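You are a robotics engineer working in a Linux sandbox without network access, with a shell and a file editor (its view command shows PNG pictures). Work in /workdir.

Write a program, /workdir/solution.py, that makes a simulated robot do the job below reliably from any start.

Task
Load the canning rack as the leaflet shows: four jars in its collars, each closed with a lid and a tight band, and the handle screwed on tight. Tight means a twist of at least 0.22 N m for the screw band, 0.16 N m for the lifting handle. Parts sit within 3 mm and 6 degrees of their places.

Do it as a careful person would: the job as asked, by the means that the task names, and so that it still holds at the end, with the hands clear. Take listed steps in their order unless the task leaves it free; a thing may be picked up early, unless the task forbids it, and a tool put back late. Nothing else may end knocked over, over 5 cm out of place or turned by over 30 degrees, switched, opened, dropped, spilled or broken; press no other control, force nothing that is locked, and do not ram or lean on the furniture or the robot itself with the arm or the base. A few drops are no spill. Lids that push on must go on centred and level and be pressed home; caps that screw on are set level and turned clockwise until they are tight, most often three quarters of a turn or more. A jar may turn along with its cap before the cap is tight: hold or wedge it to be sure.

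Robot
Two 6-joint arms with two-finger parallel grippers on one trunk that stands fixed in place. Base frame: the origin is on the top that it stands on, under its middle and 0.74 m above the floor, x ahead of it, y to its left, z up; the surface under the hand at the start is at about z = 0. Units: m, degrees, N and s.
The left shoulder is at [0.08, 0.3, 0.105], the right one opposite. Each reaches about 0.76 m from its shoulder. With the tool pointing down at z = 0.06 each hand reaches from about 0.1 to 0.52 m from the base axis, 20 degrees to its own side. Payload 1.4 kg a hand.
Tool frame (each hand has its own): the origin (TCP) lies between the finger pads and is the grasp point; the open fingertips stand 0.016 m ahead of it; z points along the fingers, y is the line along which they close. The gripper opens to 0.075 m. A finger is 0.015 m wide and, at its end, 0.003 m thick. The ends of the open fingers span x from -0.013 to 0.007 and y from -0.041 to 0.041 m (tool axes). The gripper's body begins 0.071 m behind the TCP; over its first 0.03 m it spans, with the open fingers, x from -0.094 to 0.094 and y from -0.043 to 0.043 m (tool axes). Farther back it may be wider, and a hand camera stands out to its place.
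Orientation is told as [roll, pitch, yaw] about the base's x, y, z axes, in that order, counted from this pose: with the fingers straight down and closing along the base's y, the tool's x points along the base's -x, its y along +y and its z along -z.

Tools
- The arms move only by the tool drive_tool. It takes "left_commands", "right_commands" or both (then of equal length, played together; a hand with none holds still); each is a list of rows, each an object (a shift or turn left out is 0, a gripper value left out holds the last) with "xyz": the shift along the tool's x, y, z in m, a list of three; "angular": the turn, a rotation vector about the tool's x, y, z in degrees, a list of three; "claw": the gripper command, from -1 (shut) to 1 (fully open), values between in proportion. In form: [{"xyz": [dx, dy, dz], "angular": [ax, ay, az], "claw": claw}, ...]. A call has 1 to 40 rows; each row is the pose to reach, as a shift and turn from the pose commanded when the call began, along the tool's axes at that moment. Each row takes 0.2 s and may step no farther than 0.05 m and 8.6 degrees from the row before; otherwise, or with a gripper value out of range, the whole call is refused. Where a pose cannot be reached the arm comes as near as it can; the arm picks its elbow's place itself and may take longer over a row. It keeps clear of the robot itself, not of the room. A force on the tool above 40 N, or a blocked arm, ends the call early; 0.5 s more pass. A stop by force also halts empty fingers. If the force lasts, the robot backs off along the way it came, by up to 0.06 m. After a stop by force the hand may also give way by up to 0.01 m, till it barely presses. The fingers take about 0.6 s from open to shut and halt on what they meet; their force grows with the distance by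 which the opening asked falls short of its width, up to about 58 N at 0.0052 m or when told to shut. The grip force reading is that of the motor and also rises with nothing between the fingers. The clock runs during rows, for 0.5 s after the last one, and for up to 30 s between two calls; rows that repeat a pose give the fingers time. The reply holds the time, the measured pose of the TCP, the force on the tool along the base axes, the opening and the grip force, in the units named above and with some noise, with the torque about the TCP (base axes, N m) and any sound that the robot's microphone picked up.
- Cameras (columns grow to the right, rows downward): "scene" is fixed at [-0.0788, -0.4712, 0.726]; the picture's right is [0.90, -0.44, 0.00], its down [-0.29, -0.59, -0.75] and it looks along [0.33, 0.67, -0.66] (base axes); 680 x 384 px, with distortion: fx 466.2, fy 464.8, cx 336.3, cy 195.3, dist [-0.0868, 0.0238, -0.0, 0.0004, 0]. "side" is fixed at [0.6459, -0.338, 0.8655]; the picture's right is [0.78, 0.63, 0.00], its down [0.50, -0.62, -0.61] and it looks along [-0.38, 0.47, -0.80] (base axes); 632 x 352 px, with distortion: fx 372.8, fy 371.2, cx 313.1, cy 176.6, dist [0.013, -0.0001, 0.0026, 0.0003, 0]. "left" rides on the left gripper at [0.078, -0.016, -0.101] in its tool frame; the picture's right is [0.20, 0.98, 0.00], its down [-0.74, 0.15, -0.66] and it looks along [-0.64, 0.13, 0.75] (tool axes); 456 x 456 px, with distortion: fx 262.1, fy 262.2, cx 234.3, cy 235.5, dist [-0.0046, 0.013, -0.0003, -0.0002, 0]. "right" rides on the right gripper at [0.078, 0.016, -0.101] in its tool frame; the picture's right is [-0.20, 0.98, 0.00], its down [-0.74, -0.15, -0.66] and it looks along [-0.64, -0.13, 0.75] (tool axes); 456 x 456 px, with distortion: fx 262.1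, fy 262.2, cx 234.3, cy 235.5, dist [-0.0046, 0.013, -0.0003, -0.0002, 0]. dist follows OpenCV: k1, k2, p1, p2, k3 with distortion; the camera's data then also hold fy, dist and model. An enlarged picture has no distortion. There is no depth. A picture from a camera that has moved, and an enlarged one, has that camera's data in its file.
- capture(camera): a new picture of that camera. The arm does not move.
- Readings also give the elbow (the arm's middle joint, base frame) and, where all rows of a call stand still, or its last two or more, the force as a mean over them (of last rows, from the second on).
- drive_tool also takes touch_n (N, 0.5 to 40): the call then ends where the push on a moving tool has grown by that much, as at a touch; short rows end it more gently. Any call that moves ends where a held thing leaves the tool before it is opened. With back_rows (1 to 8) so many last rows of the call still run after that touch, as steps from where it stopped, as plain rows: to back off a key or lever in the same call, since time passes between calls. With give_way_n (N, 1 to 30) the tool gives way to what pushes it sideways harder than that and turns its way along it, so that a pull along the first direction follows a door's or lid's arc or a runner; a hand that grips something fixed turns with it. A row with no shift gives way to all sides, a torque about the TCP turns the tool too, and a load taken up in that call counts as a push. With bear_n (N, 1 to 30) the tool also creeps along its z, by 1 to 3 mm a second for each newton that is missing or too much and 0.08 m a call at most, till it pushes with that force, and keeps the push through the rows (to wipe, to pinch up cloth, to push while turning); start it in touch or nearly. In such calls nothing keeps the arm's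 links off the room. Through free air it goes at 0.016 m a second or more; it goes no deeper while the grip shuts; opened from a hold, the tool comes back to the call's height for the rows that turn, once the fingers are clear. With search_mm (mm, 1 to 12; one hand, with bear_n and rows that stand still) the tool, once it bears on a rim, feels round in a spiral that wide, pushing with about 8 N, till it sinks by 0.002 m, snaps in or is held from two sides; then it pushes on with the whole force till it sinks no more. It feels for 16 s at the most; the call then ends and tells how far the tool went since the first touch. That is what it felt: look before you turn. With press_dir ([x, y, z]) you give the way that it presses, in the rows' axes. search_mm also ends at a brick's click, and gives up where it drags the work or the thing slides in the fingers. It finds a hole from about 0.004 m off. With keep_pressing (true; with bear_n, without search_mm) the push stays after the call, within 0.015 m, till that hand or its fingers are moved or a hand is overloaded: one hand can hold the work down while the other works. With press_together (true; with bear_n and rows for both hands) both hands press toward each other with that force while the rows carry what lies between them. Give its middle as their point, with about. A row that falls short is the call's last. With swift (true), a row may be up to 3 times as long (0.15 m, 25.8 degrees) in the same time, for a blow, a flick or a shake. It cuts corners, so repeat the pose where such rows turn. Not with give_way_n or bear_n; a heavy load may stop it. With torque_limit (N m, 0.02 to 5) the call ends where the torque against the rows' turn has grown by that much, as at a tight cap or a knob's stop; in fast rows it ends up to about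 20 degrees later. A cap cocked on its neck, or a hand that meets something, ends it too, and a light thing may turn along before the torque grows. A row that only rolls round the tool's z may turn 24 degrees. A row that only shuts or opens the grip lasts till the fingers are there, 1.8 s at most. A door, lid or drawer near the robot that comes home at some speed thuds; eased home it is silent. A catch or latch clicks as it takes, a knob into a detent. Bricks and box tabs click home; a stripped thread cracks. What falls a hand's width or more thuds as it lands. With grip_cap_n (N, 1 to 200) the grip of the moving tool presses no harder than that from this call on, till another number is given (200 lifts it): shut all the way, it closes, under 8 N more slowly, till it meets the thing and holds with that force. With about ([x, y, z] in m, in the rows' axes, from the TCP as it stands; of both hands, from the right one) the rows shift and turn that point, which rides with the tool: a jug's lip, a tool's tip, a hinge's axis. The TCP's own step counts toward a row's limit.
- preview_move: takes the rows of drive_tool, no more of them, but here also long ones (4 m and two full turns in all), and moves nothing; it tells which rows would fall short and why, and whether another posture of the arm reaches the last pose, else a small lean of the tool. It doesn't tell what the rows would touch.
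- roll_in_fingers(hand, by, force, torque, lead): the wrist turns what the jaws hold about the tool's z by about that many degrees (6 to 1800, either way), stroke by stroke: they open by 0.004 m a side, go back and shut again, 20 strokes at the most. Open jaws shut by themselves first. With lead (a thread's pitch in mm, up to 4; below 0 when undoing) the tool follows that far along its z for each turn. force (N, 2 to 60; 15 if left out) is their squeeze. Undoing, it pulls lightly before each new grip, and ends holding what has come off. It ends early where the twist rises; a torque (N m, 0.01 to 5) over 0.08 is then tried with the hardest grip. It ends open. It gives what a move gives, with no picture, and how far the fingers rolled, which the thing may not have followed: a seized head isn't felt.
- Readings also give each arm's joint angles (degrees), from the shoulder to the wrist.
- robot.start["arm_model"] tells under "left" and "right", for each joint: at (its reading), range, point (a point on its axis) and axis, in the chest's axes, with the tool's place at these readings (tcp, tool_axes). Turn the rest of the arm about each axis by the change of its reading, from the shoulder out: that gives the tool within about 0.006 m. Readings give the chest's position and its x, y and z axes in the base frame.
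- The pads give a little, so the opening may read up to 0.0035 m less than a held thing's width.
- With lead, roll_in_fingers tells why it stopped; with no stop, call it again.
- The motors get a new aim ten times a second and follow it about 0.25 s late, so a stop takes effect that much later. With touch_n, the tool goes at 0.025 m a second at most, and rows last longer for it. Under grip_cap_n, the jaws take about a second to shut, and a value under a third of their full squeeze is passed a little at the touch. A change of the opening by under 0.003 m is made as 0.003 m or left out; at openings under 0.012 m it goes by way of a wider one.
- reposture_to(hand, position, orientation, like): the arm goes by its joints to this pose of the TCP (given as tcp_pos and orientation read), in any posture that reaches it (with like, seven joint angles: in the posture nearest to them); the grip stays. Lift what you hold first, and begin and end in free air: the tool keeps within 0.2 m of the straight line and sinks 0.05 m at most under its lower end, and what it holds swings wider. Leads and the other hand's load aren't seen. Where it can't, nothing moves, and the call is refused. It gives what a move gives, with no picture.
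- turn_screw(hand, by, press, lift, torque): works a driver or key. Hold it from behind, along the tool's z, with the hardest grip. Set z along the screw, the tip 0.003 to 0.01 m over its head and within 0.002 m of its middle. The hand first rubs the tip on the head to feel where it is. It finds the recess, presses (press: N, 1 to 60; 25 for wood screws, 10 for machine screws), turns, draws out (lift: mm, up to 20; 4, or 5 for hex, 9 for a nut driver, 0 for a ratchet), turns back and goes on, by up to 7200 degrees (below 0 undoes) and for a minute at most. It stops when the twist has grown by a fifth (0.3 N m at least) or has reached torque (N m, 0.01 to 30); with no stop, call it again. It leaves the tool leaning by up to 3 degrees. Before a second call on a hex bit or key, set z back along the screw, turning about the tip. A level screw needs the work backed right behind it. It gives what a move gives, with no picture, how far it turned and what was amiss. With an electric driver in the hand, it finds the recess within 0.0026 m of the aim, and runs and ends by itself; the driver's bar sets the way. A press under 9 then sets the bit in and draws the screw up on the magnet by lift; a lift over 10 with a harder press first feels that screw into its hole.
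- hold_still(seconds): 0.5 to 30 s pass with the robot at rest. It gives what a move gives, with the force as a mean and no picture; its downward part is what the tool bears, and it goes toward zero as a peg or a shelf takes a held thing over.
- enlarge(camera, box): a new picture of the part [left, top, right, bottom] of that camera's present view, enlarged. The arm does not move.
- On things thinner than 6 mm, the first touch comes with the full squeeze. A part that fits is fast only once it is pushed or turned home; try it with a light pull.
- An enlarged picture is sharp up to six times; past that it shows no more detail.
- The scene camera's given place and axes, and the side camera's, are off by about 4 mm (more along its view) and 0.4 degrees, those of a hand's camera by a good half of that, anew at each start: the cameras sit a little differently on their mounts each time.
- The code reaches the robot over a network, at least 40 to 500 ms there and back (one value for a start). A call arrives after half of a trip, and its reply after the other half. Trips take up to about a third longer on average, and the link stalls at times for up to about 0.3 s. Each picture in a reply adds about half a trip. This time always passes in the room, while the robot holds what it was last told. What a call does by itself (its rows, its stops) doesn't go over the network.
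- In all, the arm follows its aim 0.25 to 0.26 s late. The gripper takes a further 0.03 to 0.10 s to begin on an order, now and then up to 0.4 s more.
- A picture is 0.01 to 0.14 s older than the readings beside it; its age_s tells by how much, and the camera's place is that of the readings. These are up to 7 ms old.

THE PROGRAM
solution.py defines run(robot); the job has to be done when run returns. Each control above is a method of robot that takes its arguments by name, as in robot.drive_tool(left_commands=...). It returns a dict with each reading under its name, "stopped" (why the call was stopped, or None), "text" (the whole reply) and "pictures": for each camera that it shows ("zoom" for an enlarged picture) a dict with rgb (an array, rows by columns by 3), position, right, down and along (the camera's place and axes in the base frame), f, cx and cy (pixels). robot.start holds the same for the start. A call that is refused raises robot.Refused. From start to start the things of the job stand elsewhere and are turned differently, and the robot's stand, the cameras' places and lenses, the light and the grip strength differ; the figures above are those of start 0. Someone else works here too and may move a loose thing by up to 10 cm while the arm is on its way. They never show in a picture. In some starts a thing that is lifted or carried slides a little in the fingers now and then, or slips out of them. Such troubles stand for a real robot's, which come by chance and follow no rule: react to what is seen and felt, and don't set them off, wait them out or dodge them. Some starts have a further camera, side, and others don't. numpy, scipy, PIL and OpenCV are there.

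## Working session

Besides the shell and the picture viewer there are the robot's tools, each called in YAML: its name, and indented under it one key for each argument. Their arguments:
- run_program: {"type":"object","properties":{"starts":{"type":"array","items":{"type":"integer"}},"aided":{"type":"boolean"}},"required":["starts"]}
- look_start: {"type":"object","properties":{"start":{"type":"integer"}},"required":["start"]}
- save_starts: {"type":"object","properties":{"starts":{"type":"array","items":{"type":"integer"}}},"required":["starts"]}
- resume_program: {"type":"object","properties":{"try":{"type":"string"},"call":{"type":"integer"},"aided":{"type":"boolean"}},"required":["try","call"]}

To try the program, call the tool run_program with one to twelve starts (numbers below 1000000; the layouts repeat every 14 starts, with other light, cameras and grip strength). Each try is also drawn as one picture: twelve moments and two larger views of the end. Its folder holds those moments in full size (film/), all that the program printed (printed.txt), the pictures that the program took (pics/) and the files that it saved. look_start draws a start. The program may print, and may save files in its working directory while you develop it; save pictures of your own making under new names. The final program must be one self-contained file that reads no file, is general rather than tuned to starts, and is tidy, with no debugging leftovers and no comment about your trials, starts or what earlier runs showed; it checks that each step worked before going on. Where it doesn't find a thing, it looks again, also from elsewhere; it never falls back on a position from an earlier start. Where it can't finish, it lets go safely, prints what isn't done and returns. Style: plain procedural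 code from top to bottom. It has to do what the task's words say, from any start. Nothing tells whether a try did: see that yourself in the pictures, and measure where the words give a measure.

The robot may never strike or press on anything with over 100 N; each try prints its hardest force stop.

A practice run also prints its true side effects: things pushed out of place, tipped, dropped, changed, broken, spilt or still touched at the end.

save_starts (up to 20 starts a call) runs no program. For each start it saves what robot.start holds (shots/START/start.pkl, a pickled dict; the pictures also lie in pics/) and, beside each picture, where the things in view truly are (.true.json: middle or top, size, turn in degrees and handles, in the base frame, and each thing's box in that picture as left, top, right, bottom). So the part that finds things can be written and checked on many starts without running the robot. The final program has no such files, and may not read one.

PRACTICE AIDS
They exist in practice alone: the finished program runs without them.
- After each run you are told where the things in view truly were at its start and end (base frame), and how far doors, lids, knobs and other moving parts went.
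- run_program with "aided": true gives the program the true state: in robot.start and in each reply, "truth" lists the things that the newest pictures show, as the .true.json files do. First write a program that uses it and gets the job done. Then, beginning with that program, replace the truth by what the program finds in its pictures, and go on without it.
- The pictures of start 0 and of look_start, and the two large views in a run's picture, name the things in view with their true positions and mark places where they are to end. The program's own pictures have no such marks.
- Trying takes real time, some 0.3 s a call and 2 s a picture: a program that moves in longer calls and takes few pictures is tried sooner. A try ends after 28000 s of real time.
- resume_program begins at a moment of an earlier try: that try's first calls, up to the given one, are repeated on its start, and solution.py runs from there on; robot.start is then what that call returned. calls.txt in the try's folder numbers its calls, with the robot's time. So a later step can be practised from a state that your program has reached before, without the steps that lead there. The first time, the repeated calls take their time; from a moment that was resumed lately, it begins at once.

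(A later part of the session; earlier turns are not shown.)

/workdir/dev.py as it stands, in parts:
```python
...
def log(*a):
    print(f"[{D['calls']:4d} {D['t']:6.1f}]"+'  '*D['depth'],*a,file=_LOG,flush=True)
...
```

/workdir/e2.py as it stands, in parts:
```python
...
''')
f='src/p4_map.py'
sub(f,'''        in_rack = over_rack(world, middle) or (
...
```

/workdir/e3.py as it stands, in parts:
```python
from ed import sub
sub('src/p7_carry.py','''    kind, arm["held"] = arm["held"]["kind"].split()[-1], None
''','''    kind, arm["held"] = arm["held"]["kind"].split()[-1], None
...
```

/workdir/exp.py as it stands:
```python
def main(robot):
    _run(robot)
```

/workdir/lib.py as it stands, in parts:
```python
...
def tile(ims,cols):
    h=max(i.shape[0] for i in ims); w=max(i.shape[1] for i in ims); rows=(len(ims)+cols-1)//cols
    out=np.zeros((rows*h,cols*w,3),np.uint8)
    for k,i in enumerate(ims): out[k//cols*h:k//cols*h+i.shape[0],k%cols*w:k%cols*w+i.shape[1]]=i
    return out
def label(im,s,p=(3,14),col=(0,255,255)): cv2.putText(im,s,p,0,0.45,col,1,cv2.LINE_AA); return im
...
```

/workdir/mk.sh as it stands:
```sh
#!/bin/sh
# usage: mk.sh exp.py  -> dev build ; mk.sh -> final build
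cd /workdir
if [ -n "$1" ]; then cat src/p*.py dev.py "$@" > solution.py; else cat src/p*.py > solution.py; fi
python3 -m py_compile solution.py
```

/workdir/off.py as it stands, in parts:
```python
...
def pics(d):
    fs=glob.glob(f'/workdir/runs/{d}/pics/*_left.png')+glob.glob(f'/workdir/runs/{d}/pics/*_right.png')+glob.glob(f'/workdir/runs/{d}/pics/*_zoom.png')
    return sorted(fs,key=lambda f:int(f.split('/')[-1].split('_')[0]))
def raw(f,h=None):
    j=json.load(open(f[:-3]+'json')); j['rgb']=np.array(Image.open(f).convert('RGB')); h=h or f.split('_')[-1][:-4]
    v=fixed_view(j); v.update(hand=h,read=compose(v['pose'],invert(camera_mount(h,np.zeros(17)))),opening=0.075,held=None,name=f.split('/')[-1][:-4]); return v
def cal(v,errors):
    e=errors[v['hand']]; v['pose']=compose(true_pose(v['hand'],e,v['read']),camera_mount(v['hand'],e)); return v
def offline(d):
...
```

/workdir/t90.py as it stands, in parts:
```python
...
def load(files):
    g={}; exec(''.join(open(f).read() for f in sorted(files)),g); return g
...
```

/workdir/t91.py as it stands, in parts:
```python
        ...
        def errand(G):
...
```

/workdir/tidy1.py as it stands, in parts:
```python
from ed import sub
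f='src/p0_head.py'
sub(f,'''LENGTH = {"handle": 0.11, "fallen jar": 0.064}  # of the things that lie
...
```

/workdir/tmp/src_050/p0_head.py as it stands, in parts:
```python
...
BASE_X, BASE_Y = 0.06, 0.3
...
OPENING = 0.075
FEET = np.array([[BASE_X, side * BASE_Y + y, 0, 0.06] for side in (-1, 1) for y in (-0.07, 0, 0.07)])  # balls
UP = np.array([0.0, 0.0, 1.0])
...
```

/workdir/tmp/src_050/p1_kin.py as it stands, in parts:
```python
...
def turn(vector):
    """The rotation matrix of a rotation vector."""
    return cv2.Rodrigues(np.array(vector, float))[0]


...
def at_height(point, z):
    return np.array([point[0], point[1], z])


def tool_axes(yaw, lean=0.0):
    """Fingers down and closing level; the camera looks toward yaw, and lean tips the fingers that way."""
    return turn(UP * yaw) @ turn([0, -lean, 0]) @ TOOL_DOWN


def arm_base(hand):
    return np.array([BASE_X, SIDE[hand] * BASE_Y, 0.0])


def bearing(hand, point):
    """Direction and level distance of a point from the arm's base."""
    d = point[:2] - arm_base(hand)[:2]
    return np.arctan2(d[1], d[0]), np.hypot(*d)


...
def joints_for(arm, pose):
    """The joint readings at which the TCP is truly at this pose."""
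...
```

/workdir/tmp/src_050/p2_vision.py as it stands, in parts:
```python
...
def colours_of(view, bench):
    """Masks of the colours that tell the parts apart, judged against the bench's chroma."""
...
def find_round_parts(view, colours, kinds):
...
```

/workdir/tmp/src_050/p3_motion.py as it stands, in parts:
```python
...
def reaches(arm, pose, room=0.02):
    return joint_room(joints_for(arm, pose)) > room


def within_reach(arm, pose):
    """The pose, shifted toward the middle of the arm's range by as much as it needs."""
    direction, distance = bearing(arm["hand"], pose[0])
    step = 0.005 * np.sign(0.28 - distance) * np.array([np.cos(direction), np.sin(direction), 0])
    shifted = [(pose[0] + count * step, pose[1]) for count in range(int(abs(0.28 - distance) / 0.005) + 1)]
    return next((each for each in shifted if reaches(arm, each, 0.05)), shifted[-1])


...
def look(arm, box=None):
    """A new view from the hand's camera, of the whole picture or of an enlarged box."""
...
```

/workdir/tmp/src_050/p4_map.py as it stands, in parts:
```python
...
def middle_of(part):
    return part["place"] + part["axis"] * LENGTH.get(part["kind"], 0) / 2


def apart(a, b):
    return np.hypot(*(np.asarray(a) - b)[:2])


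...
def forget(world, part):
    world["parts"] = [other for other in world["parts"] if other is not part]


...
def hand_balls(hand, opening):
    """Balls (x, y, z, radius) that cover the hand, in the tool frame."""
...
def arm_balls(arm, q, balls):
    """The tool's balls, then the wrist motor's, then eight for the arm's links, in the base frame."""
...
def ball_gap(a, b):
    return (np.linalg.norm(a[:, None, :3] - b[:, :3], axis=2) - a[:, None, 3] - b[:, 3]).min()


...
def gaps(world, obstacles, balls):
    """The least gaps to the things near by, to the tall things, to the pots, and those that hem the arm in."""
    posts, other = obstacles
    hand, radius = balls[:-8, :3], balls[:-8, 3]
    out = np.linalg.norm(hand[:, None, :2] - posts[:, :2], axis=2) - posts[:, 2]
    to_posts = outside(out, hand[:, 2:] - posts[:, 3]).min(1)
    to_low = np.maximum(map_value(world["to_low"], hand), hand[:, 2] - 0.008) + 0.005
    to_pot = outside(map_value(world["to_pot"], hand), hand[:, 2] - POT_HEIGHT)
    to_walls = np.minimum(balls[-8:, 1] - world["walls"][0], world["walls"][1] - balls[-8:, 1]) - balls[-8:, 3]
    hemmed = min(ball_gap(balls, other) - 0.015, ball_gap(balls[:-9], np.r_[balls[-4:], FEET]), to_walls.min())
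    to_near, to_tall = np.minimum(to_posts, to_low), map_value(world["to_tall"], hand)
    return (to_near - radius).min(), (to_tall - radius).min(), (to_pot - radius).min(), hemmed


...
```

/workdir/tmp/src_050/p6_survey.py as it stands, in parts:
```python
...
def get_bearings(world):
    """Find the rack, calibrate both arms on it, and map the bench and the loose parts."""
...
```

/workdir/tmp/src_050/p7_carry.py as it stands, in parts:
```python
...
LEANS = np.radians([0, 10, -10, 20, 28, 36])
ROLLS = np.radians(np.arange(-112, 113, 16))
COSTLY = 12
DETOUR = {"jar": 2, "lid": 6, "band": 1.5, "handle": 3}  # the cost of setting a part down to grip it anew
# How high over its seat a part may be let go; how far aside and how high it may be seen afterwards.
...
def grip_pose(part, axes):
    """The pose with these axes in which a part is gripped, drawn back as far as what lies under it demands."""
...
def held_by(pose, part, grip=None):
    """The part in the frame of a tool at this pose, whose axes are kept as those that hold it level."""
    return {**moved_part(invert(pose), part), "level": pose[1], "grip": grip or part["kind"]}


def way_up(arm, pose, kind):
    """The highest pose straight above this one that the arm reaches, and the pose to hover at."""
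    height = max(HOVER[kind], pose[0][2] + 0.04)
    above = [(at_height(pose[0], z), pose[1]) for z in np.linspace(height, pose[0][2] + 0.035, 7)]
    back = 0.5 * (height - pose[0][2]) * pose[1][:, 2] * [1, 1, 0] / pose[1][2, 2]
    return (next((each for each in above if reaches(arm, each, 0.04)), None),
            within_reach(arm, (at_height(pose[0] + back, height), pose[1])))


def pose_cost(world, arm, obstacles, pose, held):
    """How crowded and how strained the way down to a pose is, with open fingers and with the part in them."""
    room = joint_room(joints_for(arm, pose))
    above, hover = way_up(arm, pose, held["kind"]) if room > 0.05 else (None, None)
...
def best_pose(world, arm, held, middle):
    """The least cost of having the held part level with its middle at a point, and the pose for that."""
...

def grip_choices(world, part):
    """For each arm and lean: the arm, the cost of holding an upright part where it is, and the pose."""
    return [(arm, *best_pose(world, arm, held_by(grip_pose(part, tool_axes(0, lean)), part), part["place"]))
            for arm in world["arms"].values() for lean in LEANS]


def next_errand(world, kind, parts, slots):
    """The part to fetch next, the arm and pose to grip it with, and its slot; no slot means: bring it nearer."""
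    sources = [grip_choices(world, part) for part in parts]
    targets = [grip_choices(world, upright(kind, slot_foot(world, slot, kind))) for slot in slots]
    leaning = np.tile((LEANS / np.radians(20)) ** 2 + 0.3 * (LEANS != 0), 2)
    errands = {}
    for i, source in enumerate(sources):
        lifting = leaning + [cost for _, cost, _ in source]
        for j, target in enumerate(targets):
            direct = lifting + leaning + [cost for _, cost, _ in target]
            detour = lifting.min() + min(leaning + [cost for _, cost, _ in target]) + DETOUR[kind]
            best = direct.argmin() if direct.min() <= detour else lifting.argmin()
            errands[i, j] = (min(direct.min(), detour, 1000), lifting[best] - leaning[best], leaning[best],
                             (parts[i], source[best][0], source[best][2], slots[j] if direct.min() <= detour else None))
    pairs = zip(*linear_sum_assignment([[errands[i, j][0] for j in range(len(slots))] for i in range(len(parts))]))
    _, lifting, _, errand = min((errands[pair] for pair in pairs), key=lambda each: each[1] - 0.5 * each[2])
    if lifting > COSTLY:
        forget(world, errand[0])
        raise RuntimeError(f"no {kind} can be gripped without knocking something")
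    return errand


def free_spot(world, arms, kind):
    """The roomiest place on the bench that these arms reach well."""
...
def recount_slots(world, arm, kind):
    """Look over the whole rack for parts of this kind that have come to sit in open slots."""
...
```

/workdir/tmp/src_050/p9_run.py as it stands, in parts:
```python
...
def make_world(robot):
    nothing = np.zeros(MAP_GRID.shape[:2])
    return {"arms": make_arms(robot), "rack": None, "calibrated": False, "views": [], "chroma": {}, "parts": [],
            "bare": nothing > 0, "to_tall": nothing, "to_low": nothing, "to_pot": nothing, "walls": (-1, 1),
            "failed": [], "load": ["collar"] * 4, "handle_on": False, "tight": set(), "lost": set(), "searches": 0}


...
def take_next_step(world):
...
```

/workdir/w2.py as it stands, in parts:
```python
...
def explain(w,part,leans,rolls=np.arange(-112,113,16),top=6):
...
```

View /workdir/tmp/f66.png

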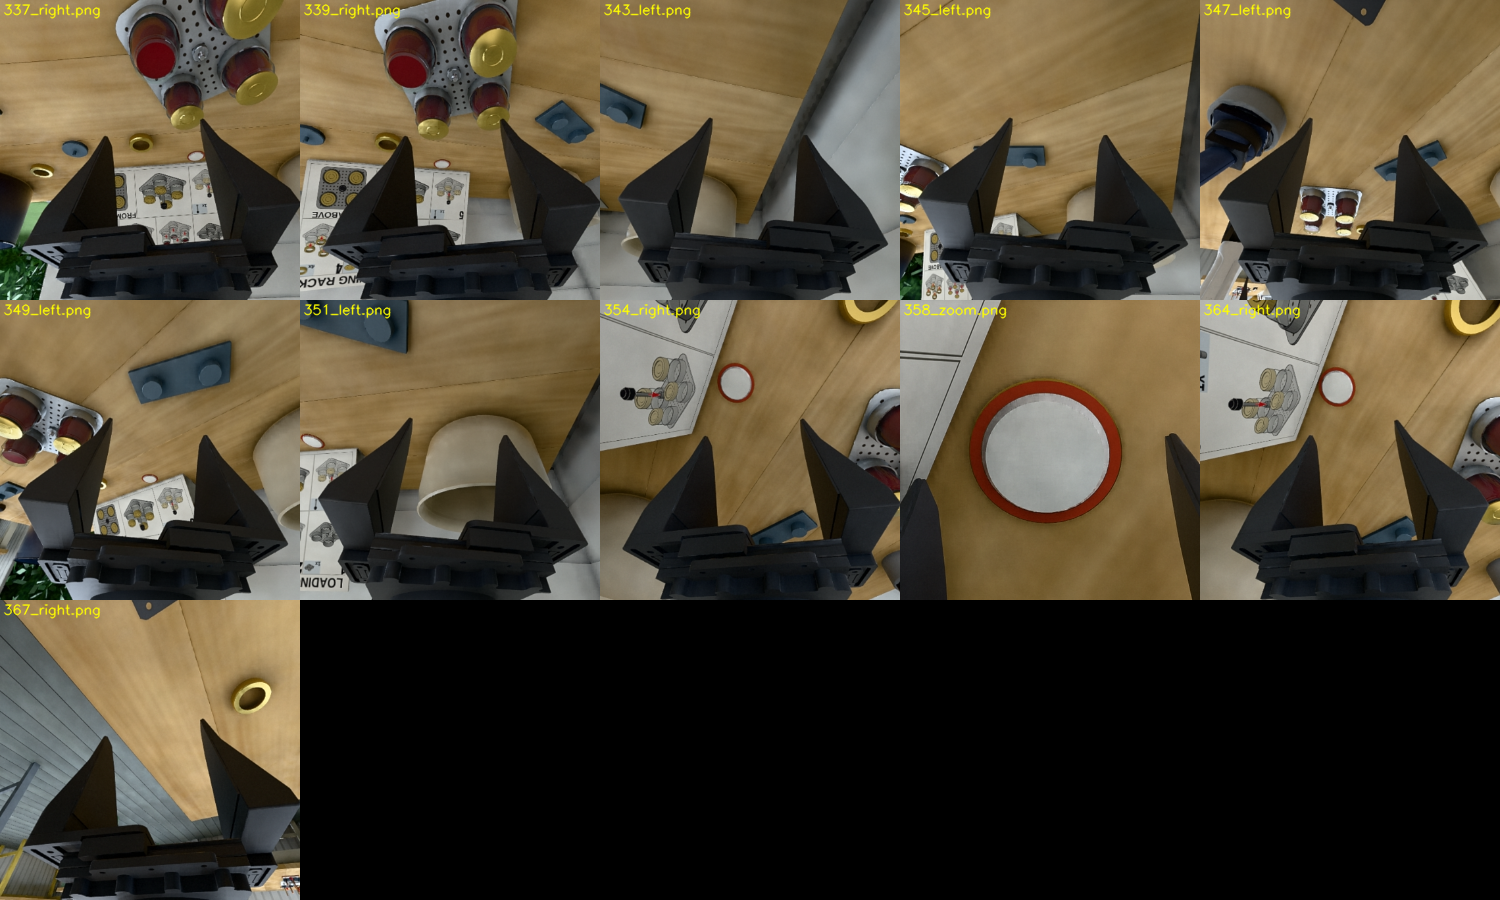

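```bash
cd /workdir && cat ed.py | head -20; python - <<'E'
import re
def sub(f,a,b):
    s=open(f).read(); assert s.count(a)==1,(f,a,s.count(a)); open(f,'w').write(s.replace(a,b))
f='src/p7_carry.py'
sub(f,'''ROLLS = np.radians(np.arange(-112, 113, 16))
COSTLY = 12
''','''STEEP_LEANS = np.radians([43, -20, -28])  # for getting a part out of a tight corner
ROLLS = np.radians(np.arange(-112, 113, 16))
CRAMPED, COSTLY = 5, 12
''')
sub(f,'''    back = 0.5 * (height - pose[0][2]) * pose[1][:, 2] * [1, 1, 0] / pose[1][2, 2]
    return (next((each for each in above if reaches(arm, each, 0.04)), None),
            within_reach(arm, (at_height(pose[0] + back, height), pose[1])))
''','''    back = 0.5 * (height - pose[0][2]) * pose[1][:, 2] * [1, 1, 0] / pose[1][2, 2]
    direction, distance = bearing(arm["hand"], pose[0])
    outward = turn(UP * direction)[:, 0]
    # Close to the arm's base, the wrist cannot keep the fingers slanting far inward at that height.
    tip = max(-np.arcsin(pose[1][:, 2] @ outward) - np.radians(10), 0) * (distance < 0.14)
    hover = at_height(pose[0] + back, height), turn(tip * np.cross(outward, UP)) @ pose[1]
    return next((each for each in above if reaches(arm, each, 0.04)), None), within_reach(arm, hover)
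''')
sub(f,'def grip_choices(world, part):','def grip_choices(world, part, leans=LEANS):')
sub(f,'for arm in world["arms"].values() for lean in LEANS]','for arm in world["arms"].values() for lean in leans]')
sub(f,'''    if lifting > COSTLY:
        forget(world, errand[0])''','''    if lifting > CRAMPED:
        arm, cost, pose = min(grip_choices(world, errand[0], STEEP_LEANS), key=lambda choice: choice[1])
        if cost < min(lifting - 2, COSTLY):
            return errand[0], arm, pose, None
    if lifting > COSTLY:
        forget(world, errand[0])''')
sub('src/p0_head.py','''FEET = np.array([[BASE_X, side * BASE_Y + y, 0, 0.06] for side in (-1, 1) for y in (-0.07, 0, 0.07)])  # balls''',
'''FEET = np.array([[BASE_X, side * BASE_Y + y, -0.03, 0.067] for side in (-1, 1) for y in (-0.07, 0, 0.07)])  # balls''')
E
cat > w4.py <<'E'
from w2 import *
w=pickle.load(open('tmp/w_050_start74.pkl','rb'))
jar=[p for p in w['parts'] if p['kind']=='jar' and p['place'][1]>0.3][0]
w['load']=['jar']*3+['collar']
explain(w,jar,[0,10,-10],top=3); print()
explain(w,jar,[-20,-28],top=6)
t=time.time(); e=next_errand(w,'jar',[jar],[3]); print(e[1]['hand'],e[2][0],np.degrees(joints_for(e[1],e[2])),e[3],time.time()-t)
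arm=e[1]; arm['held']=held_by(e[2],jar); w['parts']=[p for p in w['parts'] if p is not jar]
spot=free_spot(w,[arm,arm],'jar'); c,pose=best_pose(w,arm,arm['held'],spot); print('aside',spot,c,np.degrees(joints_for(arm,pose)),np.degrees(joints_for(arm,way_up(arm,pose,'jar')[1])))
w=pickle.load(open('tmp/w66b.pkl','rb'))
p=[p for p in w['parts'] if p['kind']=='upturned lid'][0]
for dx in (0,0.008):
    p['place']=p['place']+[dx,0,0]; explain(w,p,[0,10,-10,20,28,36],top=2); explain(w,p,[43,-20,-28],top=3); print()
E
python w4.py; grep -n "def find_handle" -A48 src/p2_vision.py; grep -n "def shaft_grip" -B2 -A22 src/p8_screw.py; grep -n "def mount_handle" -A40 src/p8_screw.py
```

```text
def sub(f,a,b):
    f='/workdir/'+f; s=open(f).read(); assert s.count(a)==1,(f,s.count(a),a); open(f,'w').write(s.replace(a,b))
def between(f,a,b,new):
    f='/workdir/'+f; s=open(f).read(); i=s.index(a); j=s.index(b,i) if b else len(s); open(f,'w').write(s[:i]+new+s[j:])
22.8 0.34 left -10 32 [ 39. -23. 143.  66.   2. -17.] [ -6. 145. 110. -13.] [array([ 11., 145., 131.,  -8.]), array([ 37., 172., 159.,  19.])]
24.8 0.3 left -10 48 [ 47. -25. 145.  66.   3. -25.] [  1. 159. 124.  -9.] [array([  1., 159., 143., -19.]), array([ 27., 184., 169.,   8.])]
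26.2 0.1 left 0 48 [ 40. -36. 147.  66.  -1. -32.] [ -2. 147. 112. -19.] [array([ -0., 147., 127., -18.]), array([  5., 152., 136., -11.])]

13.9 0.34 left -28 32 [ 43.  -2. 137.  69.   5. -12.] [  9. 172. 146. -10.] [array([  9., 172., 152., -11.]), array([ 64., 200., 188.,  24.])]
14.5 0.36 left -20 32 [ 42. -11. 140.  67.   4. -14.] [  6. 164. 129. -12.] [array([ 10., 164., 147., -11.]), array([ 51., 188., 175.,  23.])]
20.2 0.33 left -28 16 [ 33.  -1. 136.  69.   2.  -6.] [ 12. 175. 140. -19.] [array([ 20., 175., 155.,  -6.]), array([ 52., 166., 155.,   7.])]
29.0 0.36 left -20 48 [ 51. -13. 142.  67.   6. -20.] [ -1. 166. 138.  -1.] [array([ -1., 166., 144., -22.]), array([ 63., 222., 208.,  43.])]
30.2 0.34 left -28 48 [ 53.  -4. 139.  68.   8. -17.] [ -1. 167. 143.  -0.] [array([ -1., 167., 143., -22.]), array([ 87.,  88., 112.,  86.])]
30.8 0.33 left -28 0 [ 24.  -0. 136.  69.  -1.  -1.] [  8. 171. 136. -26.] [array([ 31., 171., 150., -13.]), array([ 56., 155., 144.,   2.])]
446:def find_handle(view, colours):
447-    """The handle lies on its black knob and its socket; its axis runs from the socket to the knob."""
448-    knobs = level_places(view, KNOB_RADIUS, 3)
449-    knobs = knobs[(share(view, colours["dark"], knobs, circle(0.007, 8)) > 0.7)
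450-                  & (share(view, colours["dark"], knobs, circle(0.026, 12)) < 0.55)]
451-    axes = unit(circle(1, 120) + UP * 0.06)
452-    sockets = knobs[:, None] - axes * (HANDLE_LENGTH - KNOB_MIDDLE)
453-    grey, _, *sides = colours_along(view, colours, sockets, axes)
454-    fitting = (grey > 0.6) & (np.add(*sides) > 0.6)
455-    found = []
456-    for handle in best_fits(view, "handle", sockets[fitting], np.broadcast_to(axes, sockets.shape)[fitting]):
457-        _, dark, *sides = colours_along(view, colours, handle["place"], handle["axis"])
458-        if handle["score"] > 0.55 or (dark < 0.3 and min(sides) > 0.3):
459-            found.append(handle)
460-    return found
461-
157-# ---------------------------------------------------------------- the handle
158-
159:def shaft_grip(world, arm, handle):
160-    """The least cost of gripping the lying handle by its shaft, and the pose for that."""
161-    obstacles = obstacles_for(world, arm, middle_of(handle), parked=True)
162-    along = unit(handle["axis"] * [1, 1, 0])
163-    heading = np.arctan2(along[1], along[0])
164-    fingers = hand_balls(arm["hand"], GRIPS["handle"]["width"])
165-    choices = [(np.inf, None)]
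166-    for way, lean, tilt in product((0, 180), (0, 12, -12, 24, -24, 34), (0, 10, -10, 20, -20)):
167-        axes = turn(along * np.radians(tilt)) @ tool_axes(heading + np.radians(way), np.radians(lean))
168-        pose = grip_pose(handle, axes)
169-        held = held_by(pose, handle)
170-        if ball_gap(fingers, part_balls(held)[[0, -1]]) > 0 and end_grips(held):
171-            choices.append((pose_cost(world, arm, obstacles, pose, held) + (lean / 25) ** 2 + (tilt / 14) ** 2, pose))
172-    return min(choices, key=lambda choice: choice[0])
173-
174-
175-def with_socket_at(arm, point, yaw):
176-    """The most upright pose that the arm reaches with the held handle's socket at a point, or None."""
177-    axes = turn(np.cross(tool_axes(yaw) @ arm["held"]["axis"], UP)) @ tool_axes(yaw)
178-    direction = bearing(arm["hand"], point)[0]
179-    for lean in np.radians(np.arange(0, 31, 2)):
180-        leaning = turn(lean * np.array([np.sin(direction), -np.cos(direction), 0])) @ axes
181-        pose = point - leaning @ arm["held"]["place"], leaning
236:def mount_handle(world):
237-    """Do the next thing that brings the handle on to the stud and makes it tight."""
238-    thread = THREADS["handle"]
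239-    if world["handle_on"]:
240-        screw_down(*straddle(world, "handle", lambda: at_height(world["rack"][0], SEAT["handle"] + THREAD_TRAVEL / 2)))
241-        world["tight"].add("handle")
242-        return
243-    handles = loose_parts(world, "handle", 1)
244-    if not handles:
245-        raise RuntimeError("the handle was not found")
246-    grips = {hand: shaft_grip(world, arm, handles[0]) for hand, arm in world["arms"].items()}
247-    knob = at_height(world["rack"][0], SEAT["handle"] + 0.104)
248-    plans = []
249-    for taker in world["arms"].values():
250-        first, last = turning_range(world, taker, knob, thread["opening"])
251-        slowness = 8 / (first - last) if first - last > 1 else np.inf
252-        plans += [(grips[arm["hand"]][0] + slowness + DETOUR["handle"] * (arm is taker), arm, taker, first, last)
253-                  for arm in world["arms"].values()]
254-    cost, arm, taker, first, last = min(plans, key=lambda plan: plan[0])
255-    if cost > 2 * COSTLY:
256-        forget(world, handles[0])
257-        raise RuntimeError("the handle or the stud is out of reach")
258-    if not pick_up(world, arm, handles[0], grips[arm["hand"]][1]):
259-        return
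260-    if arm is taker:
261-        set_aside(world, arm, other_arm(world, arm))
262-    elif hand_over(world, arm, taker) and put_on_stud(world, taker, first, last):
263-        handle = upright("handle", at_height(world["rack"][0], SEAT["handle"] + THREAD_TRAVEL - thread["pitch"] / 2))
264-        world["handle_on"], start = True, yaw_now(taker)
265-        drive(taker, [{}] * 3, bear_n=8)
266-        turn_about(taker, handle["place"], last, bear_n=8, torque_limit=0.16)
267-        taker["held"], turned = None, start - yaw_now(taker)
268-        set_fingers(taker, thread["opening"])
269-        turn_about(taker, handle["place"], first, 7.8)
270-        screw_down(taker, first, last, handle, turned)
271-        world["tight"].add("handle")Traceback (most recent call last):
  File "/workdir/w4.py", line 7, in <module>
    t=time.time(); e=next_errand(w,'jar',[jar],[3]); print(e[1]['hand'],e[2][0],np.degrees(joints_for(e[1],e[2])),e[3],time.time()-t)
                     ~~~~~~~~~~~^^^^^^^^^^^^^^^^^^^
  File "<string>", line 104, in next_errand
RuntimeError: no jar can be gripped without knocking something
```

```bash
cd /workdir && cp tmp/src_050/p0_head.py src/p0_head.py && cat > w5.py <<'E'
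from w2 import *
w=pickle.load(open('tmp/w_050_start74.pkl','rb'))
jar=[p for p in w['parts'] if p['kind']=='jar' and p['place'][1]>0.3][0]
arm=w['arms']['left']
for lean,roll in((-28,32),(-20,32),(-10,32),(-10,48),(-28,16),(-28,0)):
    held=held_by(grip_pose(jar,tool_axes(0,np.radians(lean))),jar)
    axes=turn(UP*(bearing('left',jar['place'])[0]+np.radians(roll)))@held['level']; pose=(jar['place']-axes@middle_of(held),axes)
    for ps in (pose,way_up(arm,pose,'jar')[0]):
        hb=hand_balls('left',0.075); b=arm_balls(arm,joints_for(arm,ps),hb); own=np.r_[b[-4:],FEET]
        g=np.linalg.norm(b[:-9,None,:3]-own[:,:3],axis=2)-b[:-9,None,3]-own[:,3]
        i,j=np.unravel_index(g.argmin(),g.shape); print(lean,roll,round(g.min()*1000),'hand',hb[i],b[i,:3],'own',j,own[j], 'feet',round(g[:,4:].min()*1000))
E
python w5.py; sed -n 1,140p runs/050_start74/calls.txt | grep -n capture | tr '\n' ';' | cut -c1-1500; sed -n 425,445p src/p2_vision.py
```

```text
-28 32 -10 hand [ 0.076 -0.016 -0.108  0.024] [0.14  0.312 0.175] own 2 [0.078 0.312 0.17  0.048] feet -8
-28 32 -11 hand [0.005 0.04  0.014 0.002] [0.097 0.348 0.097] own 3 [0.08  0.314 0.104 0.048] feet 40
-20 32 -12 hand [ 0.076 -0.016 -0.108  0.024] [0.13  0.297 0.172] own 2 [0.07  0.305 0.169 0.048] feet -8
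-20 32 -11 hand [0.005 0.04  0.014 0.002] [0.098 0.349 0.105] own 3 [0.08  0.313 0.104 0.048] feet 49
-10 32 -13 hand [ 0.076 -0.016 -0.108  0.024] [0.117 0.278 0.164] own 2 [0.061 0.297 0.165 0.048] feet -8
-10 32 -8 hand [0.005 0.04  0.014 0.002] [0.099 0.35  0.113] own 3 [0.081 0.313 0.104 0.048] feet 58
-10 48 -9 hand [-0.005  0.049 -0.046  0.012] [0.092 0.361 0.089] own 3 [0.079 0.315 0.104 0.048] feet -9
-10 48 -19 hand [0.005 0.04  0.014 0.002] [0.095 0.339 0.113] own 3 [0.079 0.315 0.104 0.048] feet 57
-28 16 -19 hand [ 0.076 -0.016 -0.108  0.024] [0.134 0.311 0.175] own 2 [0.081 0.311 0.17  0.048] feet -6
-28 16 -6 hand [ 0.076 -0.016 -0.108  0.024] [0.134 0.311 0.238] own 1 [0.069 0.303 0.235 0.048] feet 43
-28 0 -26 hand [ 0.076 -0.016 -0.108  0.024] [0.128 0.312 0.175] own 2 [0.083 0.308 0.17  0.048] feet 0
-28 0 -13 hand [ 0.076 -0.016 -0.108  0.024] [0.128 0.312 0.238] own 1 [0.07  0.302 0.235 0.048] feet 48
3:3 3.9 s capture;5:5 6.8 s capture;7:7 9.3 s capture;9:9 12.1 s capture;11:11 14.8 s capture;13:13 17.5 s capture;15:15 20.1 s capture;17:17 22.6 s capture;19:19 25.2 s capture;21:21 27.8 s capture;24:24 32.3 s capture;26:26 35.2 s capture;28:28 37.7 s capture;30:30 40.4 s capture;32:32 43.1 s capture;34:34 45.9 s capture;36:36 48.4 s capture;39:39 56.8 s capture;42:42 61.8 s capture;45:45 66.9 s capture;48:48 72.0 s capture;51:51 76.8 s capture;55:55 87.7 s capture;58:58 92.6 s capture;61:61 97.8 s capture;64:64 103.0 s capture;67:67 108.0 s capture;70:70 138.4 s capture;72:72 142.0 s capture;74:74 145.3 s capture;93:93 191.8 s capture;106:106 216.2 s capture;118:118 240.0 s capture;123:123 247.3 s capture;125:125 256.9 s capture;135:135 274.5 s capture;


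def find_fallen_jars(view, colours, standing):
    """Jars that lie on their sides, away from the parts that are clearly seen standing."""
    middles = np.unique(np.round(level_places(view, RADIUS["jar"], 2) / 0.002) * 0.002, axis=0)
    middles = middles[share(view, colours["ruddy"], middles, circle(0.019, 10)) > 0.85]
    for part in standing:
        middles = middles[(np.hypot(*(middles - part["place"])[:, :2].T) > 0.045) | (part["score"] < 0.5)]
    middles = middles[::len(middles) // 300 + 1]
    axes = np.tile(circle(1, 48), (len(middles), 1))
    return best_fits(view, "fallen jar", np.repeat(middles, 48, 0) - axes * LENGTH["fallen jar"] / 2, axes)


def colours_along(view, colours, sockets, axes):
    """For lying handles: the shares of grey and of dark along the shaft, and of bench on either side of it."""
    shaft = np.linspace(0.005, 0.075, 8)[:, None] * axes[..., None, :]
    aside = 0.015 * np.cross(UP, axes)[..., None, :]
    return [share(view, colours[name], sockets, shaft + side * aside)
            for name, side in (("grey", 0), ("dark", 0), ("warm", -1), ("warm", 1))]
```

```bash
cd /workdir && python - <<'E'
from ed import *
sub('src/p0_head.py','''side * BASE_Y + y, 0, 0.06] for''','''side * BASE_Y + y, -0.03, 0.067] for''')
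sub('src/p4_map.py','''    hemmed = min(ball_gap(balls, other) - 0.015, ball_gap(balls[:-9], np.r_[balls[-4:], FEET]), to_walls.min())
''','''    to_itself = min(ball_gap(balls[:-9], balls[-4:]) + 0.008, ball_gap(balls[:-9], FEET))  # the upper arm is slim
    hemmed = min(ball_gap(balls, other) - 0.015, to_itself, to_walls.min())
''')
E
python w4.py; cat > exp74.py <<'E'
_sf=set_fingers
def set_fingers(arm,opening,**k):
    _sf(arm,opening,**k)
    if opening==0: arm['robot'].capture(camera='scene'); look(arm)
def main(robot):
    world=make_world(robot); get_bearings(world)
    world['parts']=[p for p in world['parts'] if p['kind']!='jar' or apart(p['place'],arm_base('left'))<0.11]
    for _ in range(3):
        take_next_step(world); log('load',world['load'])
        if 'jar' in world['load']: break
E
./mk.sh exp74.py
```

```text
16.0 0.34 left -10 32 [ 39. -23. 143.  66.   2. -17.] [ -6. 145. 110.  -5.] [array([ 11., 145., 131.,  -0.]), array([ 37., 172., 159.,  27.])]
16.1 0.3 left -10 48 [ 47. -25. 145.  66.   3. -25.] [  1. 159. 124.  -1.] [array([  1., 159., 143., -11.]), array([ 27., 184., 169.,  16.])]
17.7 0.1 left 0 48 [ 40. -36. 147.  66.  -1. -32.] [ -2. 147. 112. -11.] [array([ -0., 147., 127., -10.]), array([  5., 152., 136.,  -3.])]

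7.6 0.34 left -28 32 [ 43.  -2. 137.  69.   5. -12.] [  9. 172. 146.  -2.] [array([  9., 172., 152.,  -3.]), array([ 64., 200., 188.,  32.])]
7.9 0.36 left -20 32 [ 42. -11. 140.  67.   4. -14.] [  6. 164. 129.  -4.] [array([ 10., 164., 147.,  -3.]), array([ 51., 188., 175.,  31.])]
11.8 0.33 left -28 16 [ 33.  -1. 136.  69.   2.  -6.] [ 12. 175. 140. -11.] [array([ 20., 175., 155.,   2.]), array([ 52., 166., 155.,  15.])]
19.7 0.36 left -20 48 [ 51. -13. 142.  67.   6. -20.] [ -1. 166. 138.   5.] [array([ -1., 166., 144., -14.]), array([ 63., 222., 208.,  51.])]
20.2 0.33 left -28 0 [ 24.  -0. 136.  69.  -1.  -1.] [  8. 171. 136. -18.] [array([ 31., 171., 150.,  -5.]), array([ 56., 155., 144.,  10.])]
20.8 0.34 left -28 48 [ 53.  -4. 139.  68.   8. -17.] [ -1. 167. 143.   5.] [array([ -1., 167., 143., -14.]), array([ 87.,  88., 112.,  94.])]
left [0.136 0.335 0.044] [ 43.062  -2.051 137.316  68.796   5.15  -11.838] None 1.0868847370147705
aside [0.18  0.575 0.   ] 0.2120439301848849 [ 49.728  30.738  93.702  71.667 -20.938  43.054] [ 45.677  24.17   82.638  90.71  -19.494  39.025]
6.6 0.65 right 36 -16 [ 18.  27. 101.  21.  13.  16.] [ 32.  -1. 191. 228.] [array([ 95.,  -1., 192., 230.]), array([ 79.,  36., 199., 219.])]
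9.7 0.26 right -10 112 [  24.   46.   68.   67.   12. -103.] [  9. -12. 128. 228.] [array([ 76., -12., 142., 211.]), array([ 98.,  18., 154., 204.])]
2.4 0.74 right 43 -16 [ 19.  24. 110.   8.  15.  16.] [ 36.  14. 193. 223.] [array([ 80.,  14., 195., 228.]), array([ 57.,  61., 207., 217.])]
5.0 0.36 right -28 112 [ 30.  45.  77.  58.  30. -97.] [ 11.   6.  94. 229.] [array([ 98.,   1., 122., 225.]), array([ 98.,  18., 112., 221.])]
5.7 0.32 right -20 112 [  27.   45.   74.   61.   22. -100.] [ 10.   5. 106. 228.] [array([ 98.,  -1., 137., 215.]), array([ 98.,  12., 129., 214.])]

10.3 0.63 right 36 -16 [18. 29. 98. 22. 13. 16.] [ 24.  -9. 191. 230.] [array([ 99.,  -9., 191., 231.]), array([ 83.,  28., 197., 222.])]
13.6 0.26 right -10 112 [  23.   48.   65.   68.   12. -103.] [  3. -20. 126. 230.] [array([ 65., -20., 139., 216.]), array([ 98.,  15., 154., 203.])]
4.8 0.72 right 43 -16 [ 19.  25. 108.   9.  15.  15.] [ 28.   6. 192. 226.] [array([ 84.,   6., 193., 231.]), array([ 61.,  53., 204., 219.])]
8.3 0.73 right 43 0 [ 15.  24. 110.   6.   2.   1.] [ 21.  -5. 194. 224.] [array([ 70.,  -6., 196., 229.]), array([ 54.,  39., 220., 209.])]
9.1 0.67 right 43 -32 [ 22.  28. 102.  17.  27.  31.] [ 21.  -7. 182. 230.] [array([ 99.,  -8., 185., 233.]), array([ 73.,  37., 188., 223.])]
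```

resume_program:
  try: "050_start74"
  call: 36
  aided: true

```text
start 74: the program ran to its end; ended at 49 s after 0 calls; force stops 0; side effects: none; picture: runs/051_start74/film.png
truly, at the start (base frame, m): canning rack middle [0.328, 0.231, 0.012], turned -4.0 degrees; currant jelly jar middle [0.124, 0.168, 0.032], turned 58.0 degrees; sealing lid middle [0.3, 0.453, 0.026], turned -98.0 degrees; currant jelly jar middle [0.183, 0.374, 0.032], turned 57.0 degrees; sealing lid middle [0.288, 0.37, 0.026], turned -98.0 degrees; currant jelly jar middle [0.083, -0.061, 0.032], turned 176.0 degrees; sealing lid middle [0.273, -0.08, 0.026], turned -115.0 degrees; currant jelly jar middle [0.398, -0.165, 0.032], turned 87.0 degrees; sealing lid middle [0.238, -0.157, 0.026], turned -115.0 degrees; lifting handle middle [0.146, -0.182, 0.012], turned 178.0 degrees; screw band middle [0.07, 0.466, 0.007], turned -37.0 degrees; screw band middle [0.421, 0.467, 0.007], turned 97.0 degrees; screw band middle [0.207, 0.044, 0.007], turned -105.0 degrees; screw band middle [0.55, -0.085, 0.007], turned 163.0 degrees; lid stand middle [0.294, 0.412, 0.012], turned -98.0 degrees; enamel canning pot middle [0.585, -0.3, 0.083], turned -90.0 degrees
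truly, at the end (base frame, m): canning rack middle [0.328, 0.231, 0.012], turned -4.0 degrees; currant jelly jar middle [0.124, 0.168, 0.032], turned 58.0 degrees; sealing lid middle [0.3, 0.453, 0.026], turned -98.0 degrees; currant jelly jar middle [0.183, 0.374, 0.032], turned 57.0 degrees; sealing lid middle [0.288, 0.37, 0.026], turned -98.0 degrees; currant jelly jar middle [0.083, -0.061, 0.032], turned 176.0 degrees; sealing lid middle [0.273, -0.08, 0.026], turned -115.0 degrees; currant jelly jar middle [0.398, -0.165, 0.032], turned 87.0 degrees; sealing lid middle [0.238, -0.157, 0.026], turned -115.0 degrees; lifting handle middle [0.146, -0.182, 0.012], turned 178.0 degrees; screw band middle [0.07, 0.466, 0.007], turned -37.0 degrees; screw band middle [0.421, 0.467, 0.007], turned 97.0 degrees; screw band middle [0.207, 0.044, 0.007], turned -105.0 degrees; screw band middle [0.55, -0.085, 0.007], turned 163.0 degrees; lid stand middle [0.294, 0.412, 0.012], turned -98.0 degrees; lid stand middle [0.256, -0.119, 0.012], turned -115.0 degrees
EXC KeyError('left')
```

```bash
cd /workdir && cat >> dev.py <<'E'
def fresh_start(robot):
    l=robot.capture(camera='left'); r=robot.capture(camera='right')
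    robot.start={**r,'pictures':{**l['pictures'],**r['pictures']}}
E
sed -i 's/    world=make_world(robot); get_bearings/    fresh_start(robot); world=make_world(robot); get_bearings/' exp74.py && ./mk.sh exp74.py
```

```text
(no output)
```

resume_program:
  try: "050_start74"
  call: 74
  aided: true

```text
start 74: the program ran to its end; ended at 147 s after 2 calls; force stops 0; side effects: none; picture: runs/052_start74/film.png
truly, at the start (base frame, m): canning rack middle [0.328, 0.231, 0.012], turned -4.0 degrees; currant jelly jar middle [0.124, 0.168, 0.032], turned 58.0 degrees; sealing lid middle [0.3, 0.453, 0.026], turned -98.0 degrees; currant jelly jar middle [0.183, 0.374, 0.032], turned 57.0 degrees; sealing lid middle [0.288, 0.37, 0.026], turned -98.0 degrees; currant jelly jar middle [0.083, -0.061, 0.032], turned 176.0 degrees; sealing lid middle [0.273, -0.08, 0.026], turned -115.0 degrees; currant jelly jar middle [0.398, -0.165, 0.032], turned 87.0 degrees; sealing lid middle [0.238, -0.157, 0.026], turned -115.0 degrees; lifting handle middle [0.146, -0.182, 0.012], turned 178.0 degrees; screw band middle [0.07, 0.466, 0.007], turned -37.0 degrees; screw band middle [0.421, 0.467, 0.007], turned 97.0 degrees; screw band middle [0.207, 0.044, 0.007], turned -105.0 degrees; screw band middle [0.55, -0.085, 0.007], turned 163.0 degrees; lid stand middle [0.294, 0.412, 0.012], turned -98.0 degrees; enamel canning pot middle [0.585, -0.3, 0.083], turned -90.0 degrees
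truly, at the end (base frame, m): canning rack middle [0.328, 0.231, 0.012], turned -4.0 degrees; currant jelly jar middle [0.124, 0.168, 0.032], turned 58.0 degrees; sealing lid middle [0.3, 0.453, 0.026], turned -98.0 degrees; currant jelly jar middle [0.183, 0.374, 0.032], turned 57.0 degrees; sealing lid middle [0.288, 0.37, 0.026], turned -98.0 degrees; currant jelly jar middle [0.083, -0.061, 0.032], turned 176.0 degrees; sealing lid middle [0.273, -0.08, 0.026], turned -115.0 degrees; currant jelly jar middle [0.398, -0.165, 0.032], turned 87.0 degrees; sealing lid middle [0.238, -0.157, 0.026], turned -115.0 degrees; lifting handle middle [0.146, -0.182, 0.012], turned 178.0 degrees; screw band middle [0.07, 0.466, 0.007], turned -37.0 degrees; screw band middle [0.421, 0.467, 0.007], turned 97.0 degrees; screw band middle [0.207, 0.044, 0.007], turned -105.0 degrees; screw band middle [0.55, -0.085, 0.007], turned 163.0 degrees; lid stand middle [0.256, -0.119, 0.012], turned -115.0 degrees; lid stand middle [0.294, 0.412, 0.012], turned -98.0 degrees
EXC KeyError('right_gripper_width')
```

```bash
cd /workdir && python - <<'E'
from off import *
d='050_start74'; o=offline(d)
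fs=[f for f in pics(d) if not f.endswith('zoom.png')]
for f in fs[22:46]:
    v=cal(raw(f),o['errors']); c=colours_of(v,o['chroma'][v['hand']])
    ps=[p for p in find_round_parts(v,c,['jar']) if p['place'][1]>0.3 and p['place'][0]<0.22]
    print(v['name'],np.round(v['read'][0],2),[(np.round(p['place'][:2],3).tolist(),round(float(p['score']),2)) for p in ps])
E
grep -n "capture\|enlarge" runs/050_start74/calls.txt | sed -n 28,70p | cut -d: -f2 | tr '\n' ';'
python - <<'E'
import cv2,glob,numpy as np
fs=sorted(glob.glob('/workdir/runs/050_start74/film/*')); print(fs)
ims=[cv2.resize(cv2.imread(f)[40:260,250:560],None,fx=1.5,fy=1.5) for f in fs[4:10]]
cv2.imwrite('/workdir/tmp/f74.png',np.vstack([np.hstack(ims[i:i+3]) for i in (0,3)]))
E
```

```text
060_left [0.34 0.22 0.12] [([0.171, 0.375], 0.43)]
063_left [0.34 0.23 0.11] []
069_right [0.3  0.15 0.15] []
073_right [0.32 0.16 0.14] []
077_right [ 0.21 -0.    0.16] []
081_right [0.28 0.17 0.15] [([0.176, 0.362], 0.31)]
084_right [0.31 0.2  0.13] []
088_left [0.36 0.47 0.17] []
090_left [0.23 0.6  0.17] []
093_left [0.06 0.65 0.18] []
116_left [ 0.08 -0.08  0.14] []
131_left [0.31 0.14 0.13] []
145_left [0.18 0.39 0.14] [([0.171, 0.376], 0.62)]
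151_left [0.18 0.38 0.14] [([0.135, 0.333], 0.63)]
154_left [0.12 0.15 0.13] []
165_left [0.28 0.12 0.14] []
183_right [ 0.4  -0.16  0.14] []
206_right [ 0.16 -0.04  0.14] []
209_left [ 0.15 -0.05  0.14] []
222_left [0.32 0.25 0.14] []
240_left [0.01 0.46 0.16] []
242_left [0.11 0.45 0.16] []
244_left [0.19 0.4  0.16] []
246_left [0.22 0.3  0.16] [([0.137, 0.332], 0.38)]
70 138.4 s capture;72 142.0 s capture;74 145.3 s capture;93 191.8 s capture;96 197.8 s enlarge;106 216.2 s capture;107 216.8 s enlarge;109 219.1 s enlarge;116 230.4 s enlarge;118 240.0 s capture;121 245.1 s enlarge;123 247.3 s capture;125 256.9 s capture;128 261.8 s enlarge;135 274.5 s capture;136 275.2 s enlarge;138 277.6 s enlarge;148 292.2 s enlarge;151 302.9 s capture;154 307.9 s enlarge;172 337.9 s capture;175 352.2 s capture;178 356.9 s enlarge;187 373.6 s capture;188 374.2 s enlarge;190 376.6 s enlarge;200 391.5 s enlarge;203 400.6 s capture;205 403.8 s capture;207 407.8 s capture;209 411.9 s capture;211 416.9 s capture;213 421.2 s capture;215 425.8 s capture;217 430.4 s capture;219 434.8 s capture;221 438.7 s capture;223 442.1 s capture;225 445.2 s capture;228 450.8 s capture;230 454.3 s capture;232 457.9 s capture;234 461.6 s capture;['/workdir/runs/050_start74/film/00_0s.png', '/workdir/runs/050_start74/film/01_22s.png', '/workdir/runs/050_start74/film/02_46s.png', '/workdir/runs/050_start74/film/03_72s.png', '/workdir/runs/050_start74/film/04_98s.png', '/workdir/runs/050_start74/film/05_153s.png', '/workdir/runs/050_start74/film/06_186s.png', '/workdir/runs/050_start74/film/07_230s.png', '/workdir/runs/050_start74/film/08_286s.png', '/workdir/runs/050_start74/film/09_357s.png', '/workdir/runs/050_start74/film/10_445s.png', '/workdir/runs/050_start74/film/11_522s.png']
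```

View /workdir/tmp/f74.png

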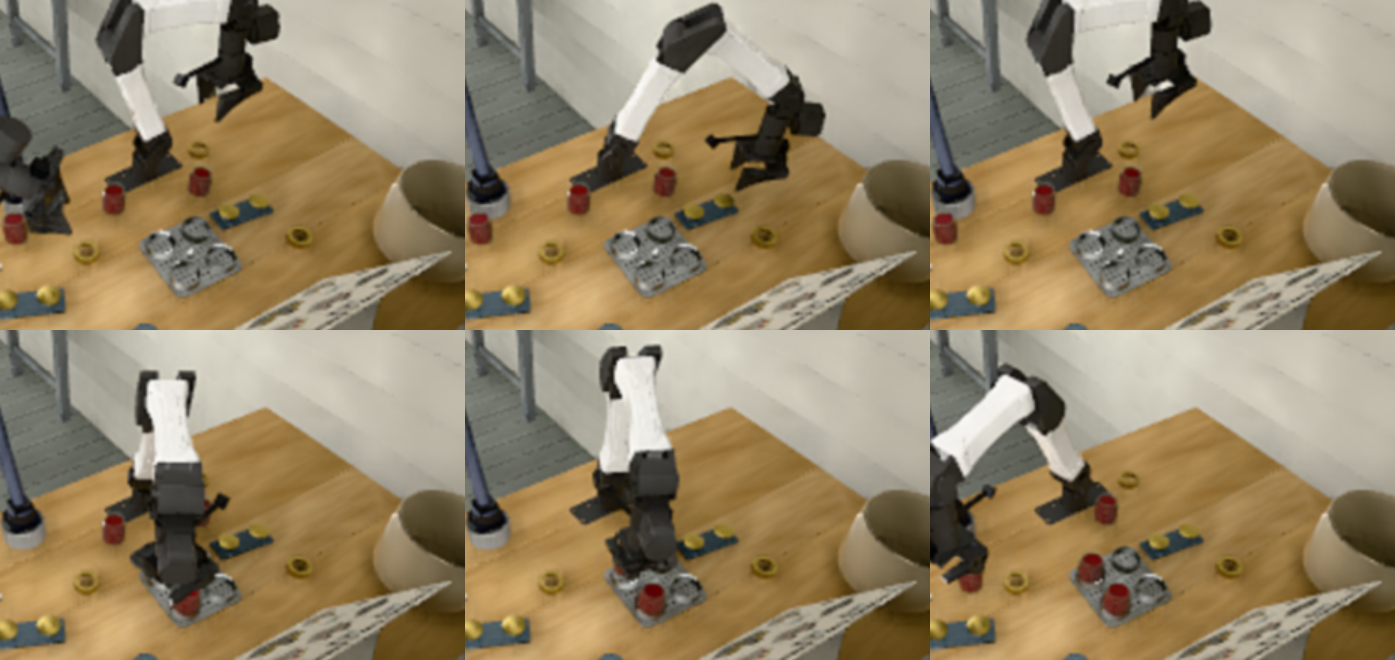

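```bash
cd /workdir && python - <<'E'
from ed import *
sub('dev.py',"""    robot.start={**r,'pictures'""","""    robot.start={**robot.hold_still(seconds=0.5),'pictures'""")
from off import *
fs=[f for f in pics('050_start74') if 145<=int(f.split('/')[-1].split('_')[0])<=151]
cv2.imwrite('tmp/f74.png',tile([label(cv2.resize(cv2.imread(f),(330,330)),f.split('/')[-1]) for f in fs],3))
E
cat > exp74.py <<'E'
_sf=set_fingers
def set_fingers(arm,opening,**k):
    _sf(arm,opening,**k)
    if opening==0: arm['robot'].capture(camera='scene'); look(arm)
def main(robot):
    fresh_start(robot); world=make_world(robot); get_bearings(world)
    recount_slots(world,world['arms']['left'],'jar'); log('load',world['load'])
    world['parts']=[p for p in world['parts'] if p['kind']!='jar' or apart(p['place'],arm_base('left'))<0.11]
    for _ in range(3):
        take_next_step(world); log('load',world['load'])
        if world['load'].count('jar')>1: break
E
./mk.sh exp74.py
```

```text
(no output)
```

View /workdir/tmp/f74.png

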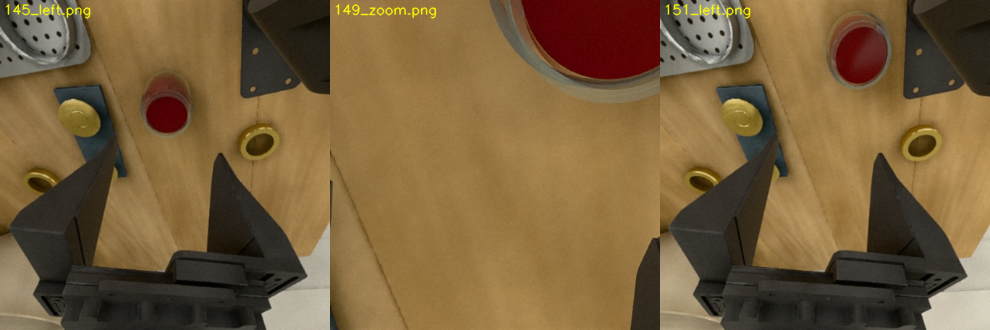

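resume_program:
  try: "050_start74"
  call: 123
  aided: true

```text
start 74: the program ran to its end; ended at 462 s after 110 calls; force stops 0; side effects: none; picture: runs/053_start74/film.png
truly, at the start (base frame, m): canning rack middle [0.328, 0.231, 0.012], turned -4.0 degrees; currant jelly jar middle [0.124, 0.168, 0.032], turned 58.0 degrees; sealing lid middle [0.3, 0.453, 0.026], turned -98.0 degrees; currant jelly jar middle [0.183, 0.374, 0.032], turned 57.0 degrees; sealing lid middle [0.288, 0.37, 0.026], turned -98.0 degrees; currant jelly jar middle [0.083, -0.061, 0.032], turned 176.0 degrees; sealing lid middle [0.273, -0.08, 0.026], turned -115.0 degrees; currant jelly jar middle [0.398, -0.165, 0.032], turned 87.0 degrees; sealing lid middle [0.238, -0.157, 0.026], turned -115.0 degrees; lifting handle middle [0.146, -0.182, 0.012], turned 178.0 degrees; screw band middle [0.07, 0.466, 0.007], turned -37.0 degrees; screw band middle [0.421, 0.467, 0.007], turned 97.0 degrees; screw band middle [0.207, 0.044, 0.007], turned -105.0 degrees; screw band middle [0.55, -0.085, 0.007], turned 163.0 degrees; lid stand middle [0.294, 0.412, 0.012], turned -98.0 degrees; enamel canning pot middle [0.585, -0.3, 0.083], turned -90.0 degrees
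truly, at the end (base frame, m): canning rack middle [0.328, 0.231, 0.012], turned -4.0 degrees; currant jelly jar middle [0.124, 0.168, 0.032], turned 58.0 degrees; sealing lid middle [0.3, 0.453, 0.026], turned -98.0 degrees; currant jelly jar middle [0.147, 0.33, 0.032], turned 61.0 degrees; sealing lid middle [0.288, 0.37, 0.026], turned -98.0 degrees; currant jelly jar middle [0.37, 0.183, 0.036], turned 83.0 degrees; sealing lid middle [0.273, -0.08, 0.026], turned -115.0 degrees; currant jelly jar middle [0.398, -0.165, 0.032], turned 87.0 degrees; sealing lid middle [0.238, -0.157, 0.026], turned -115.0 degrees; lifting handle middle [0.146, -0.182, 0.012], turned 178.0 degrees; screw band middle [0.07, 0.466, 0.007], turned -37.0 degrees; screw band middle [0.421, 0.467, 0.007], turned 97.0 degrees; screw band middle [0.207, 0.044, 0.007], turned -105.0 degrees; screw band middle [0.55, -0.085, 0.007], turned 163.0 degrees; lid stand middle [0.294, 0.412, 0.012], turned -98.0 degrees; lid stand middle [0.256, -0.119, 0.012], turned -115.0 degrees
EXC RuntimeError('no jar can be gripped without knocking something')
```

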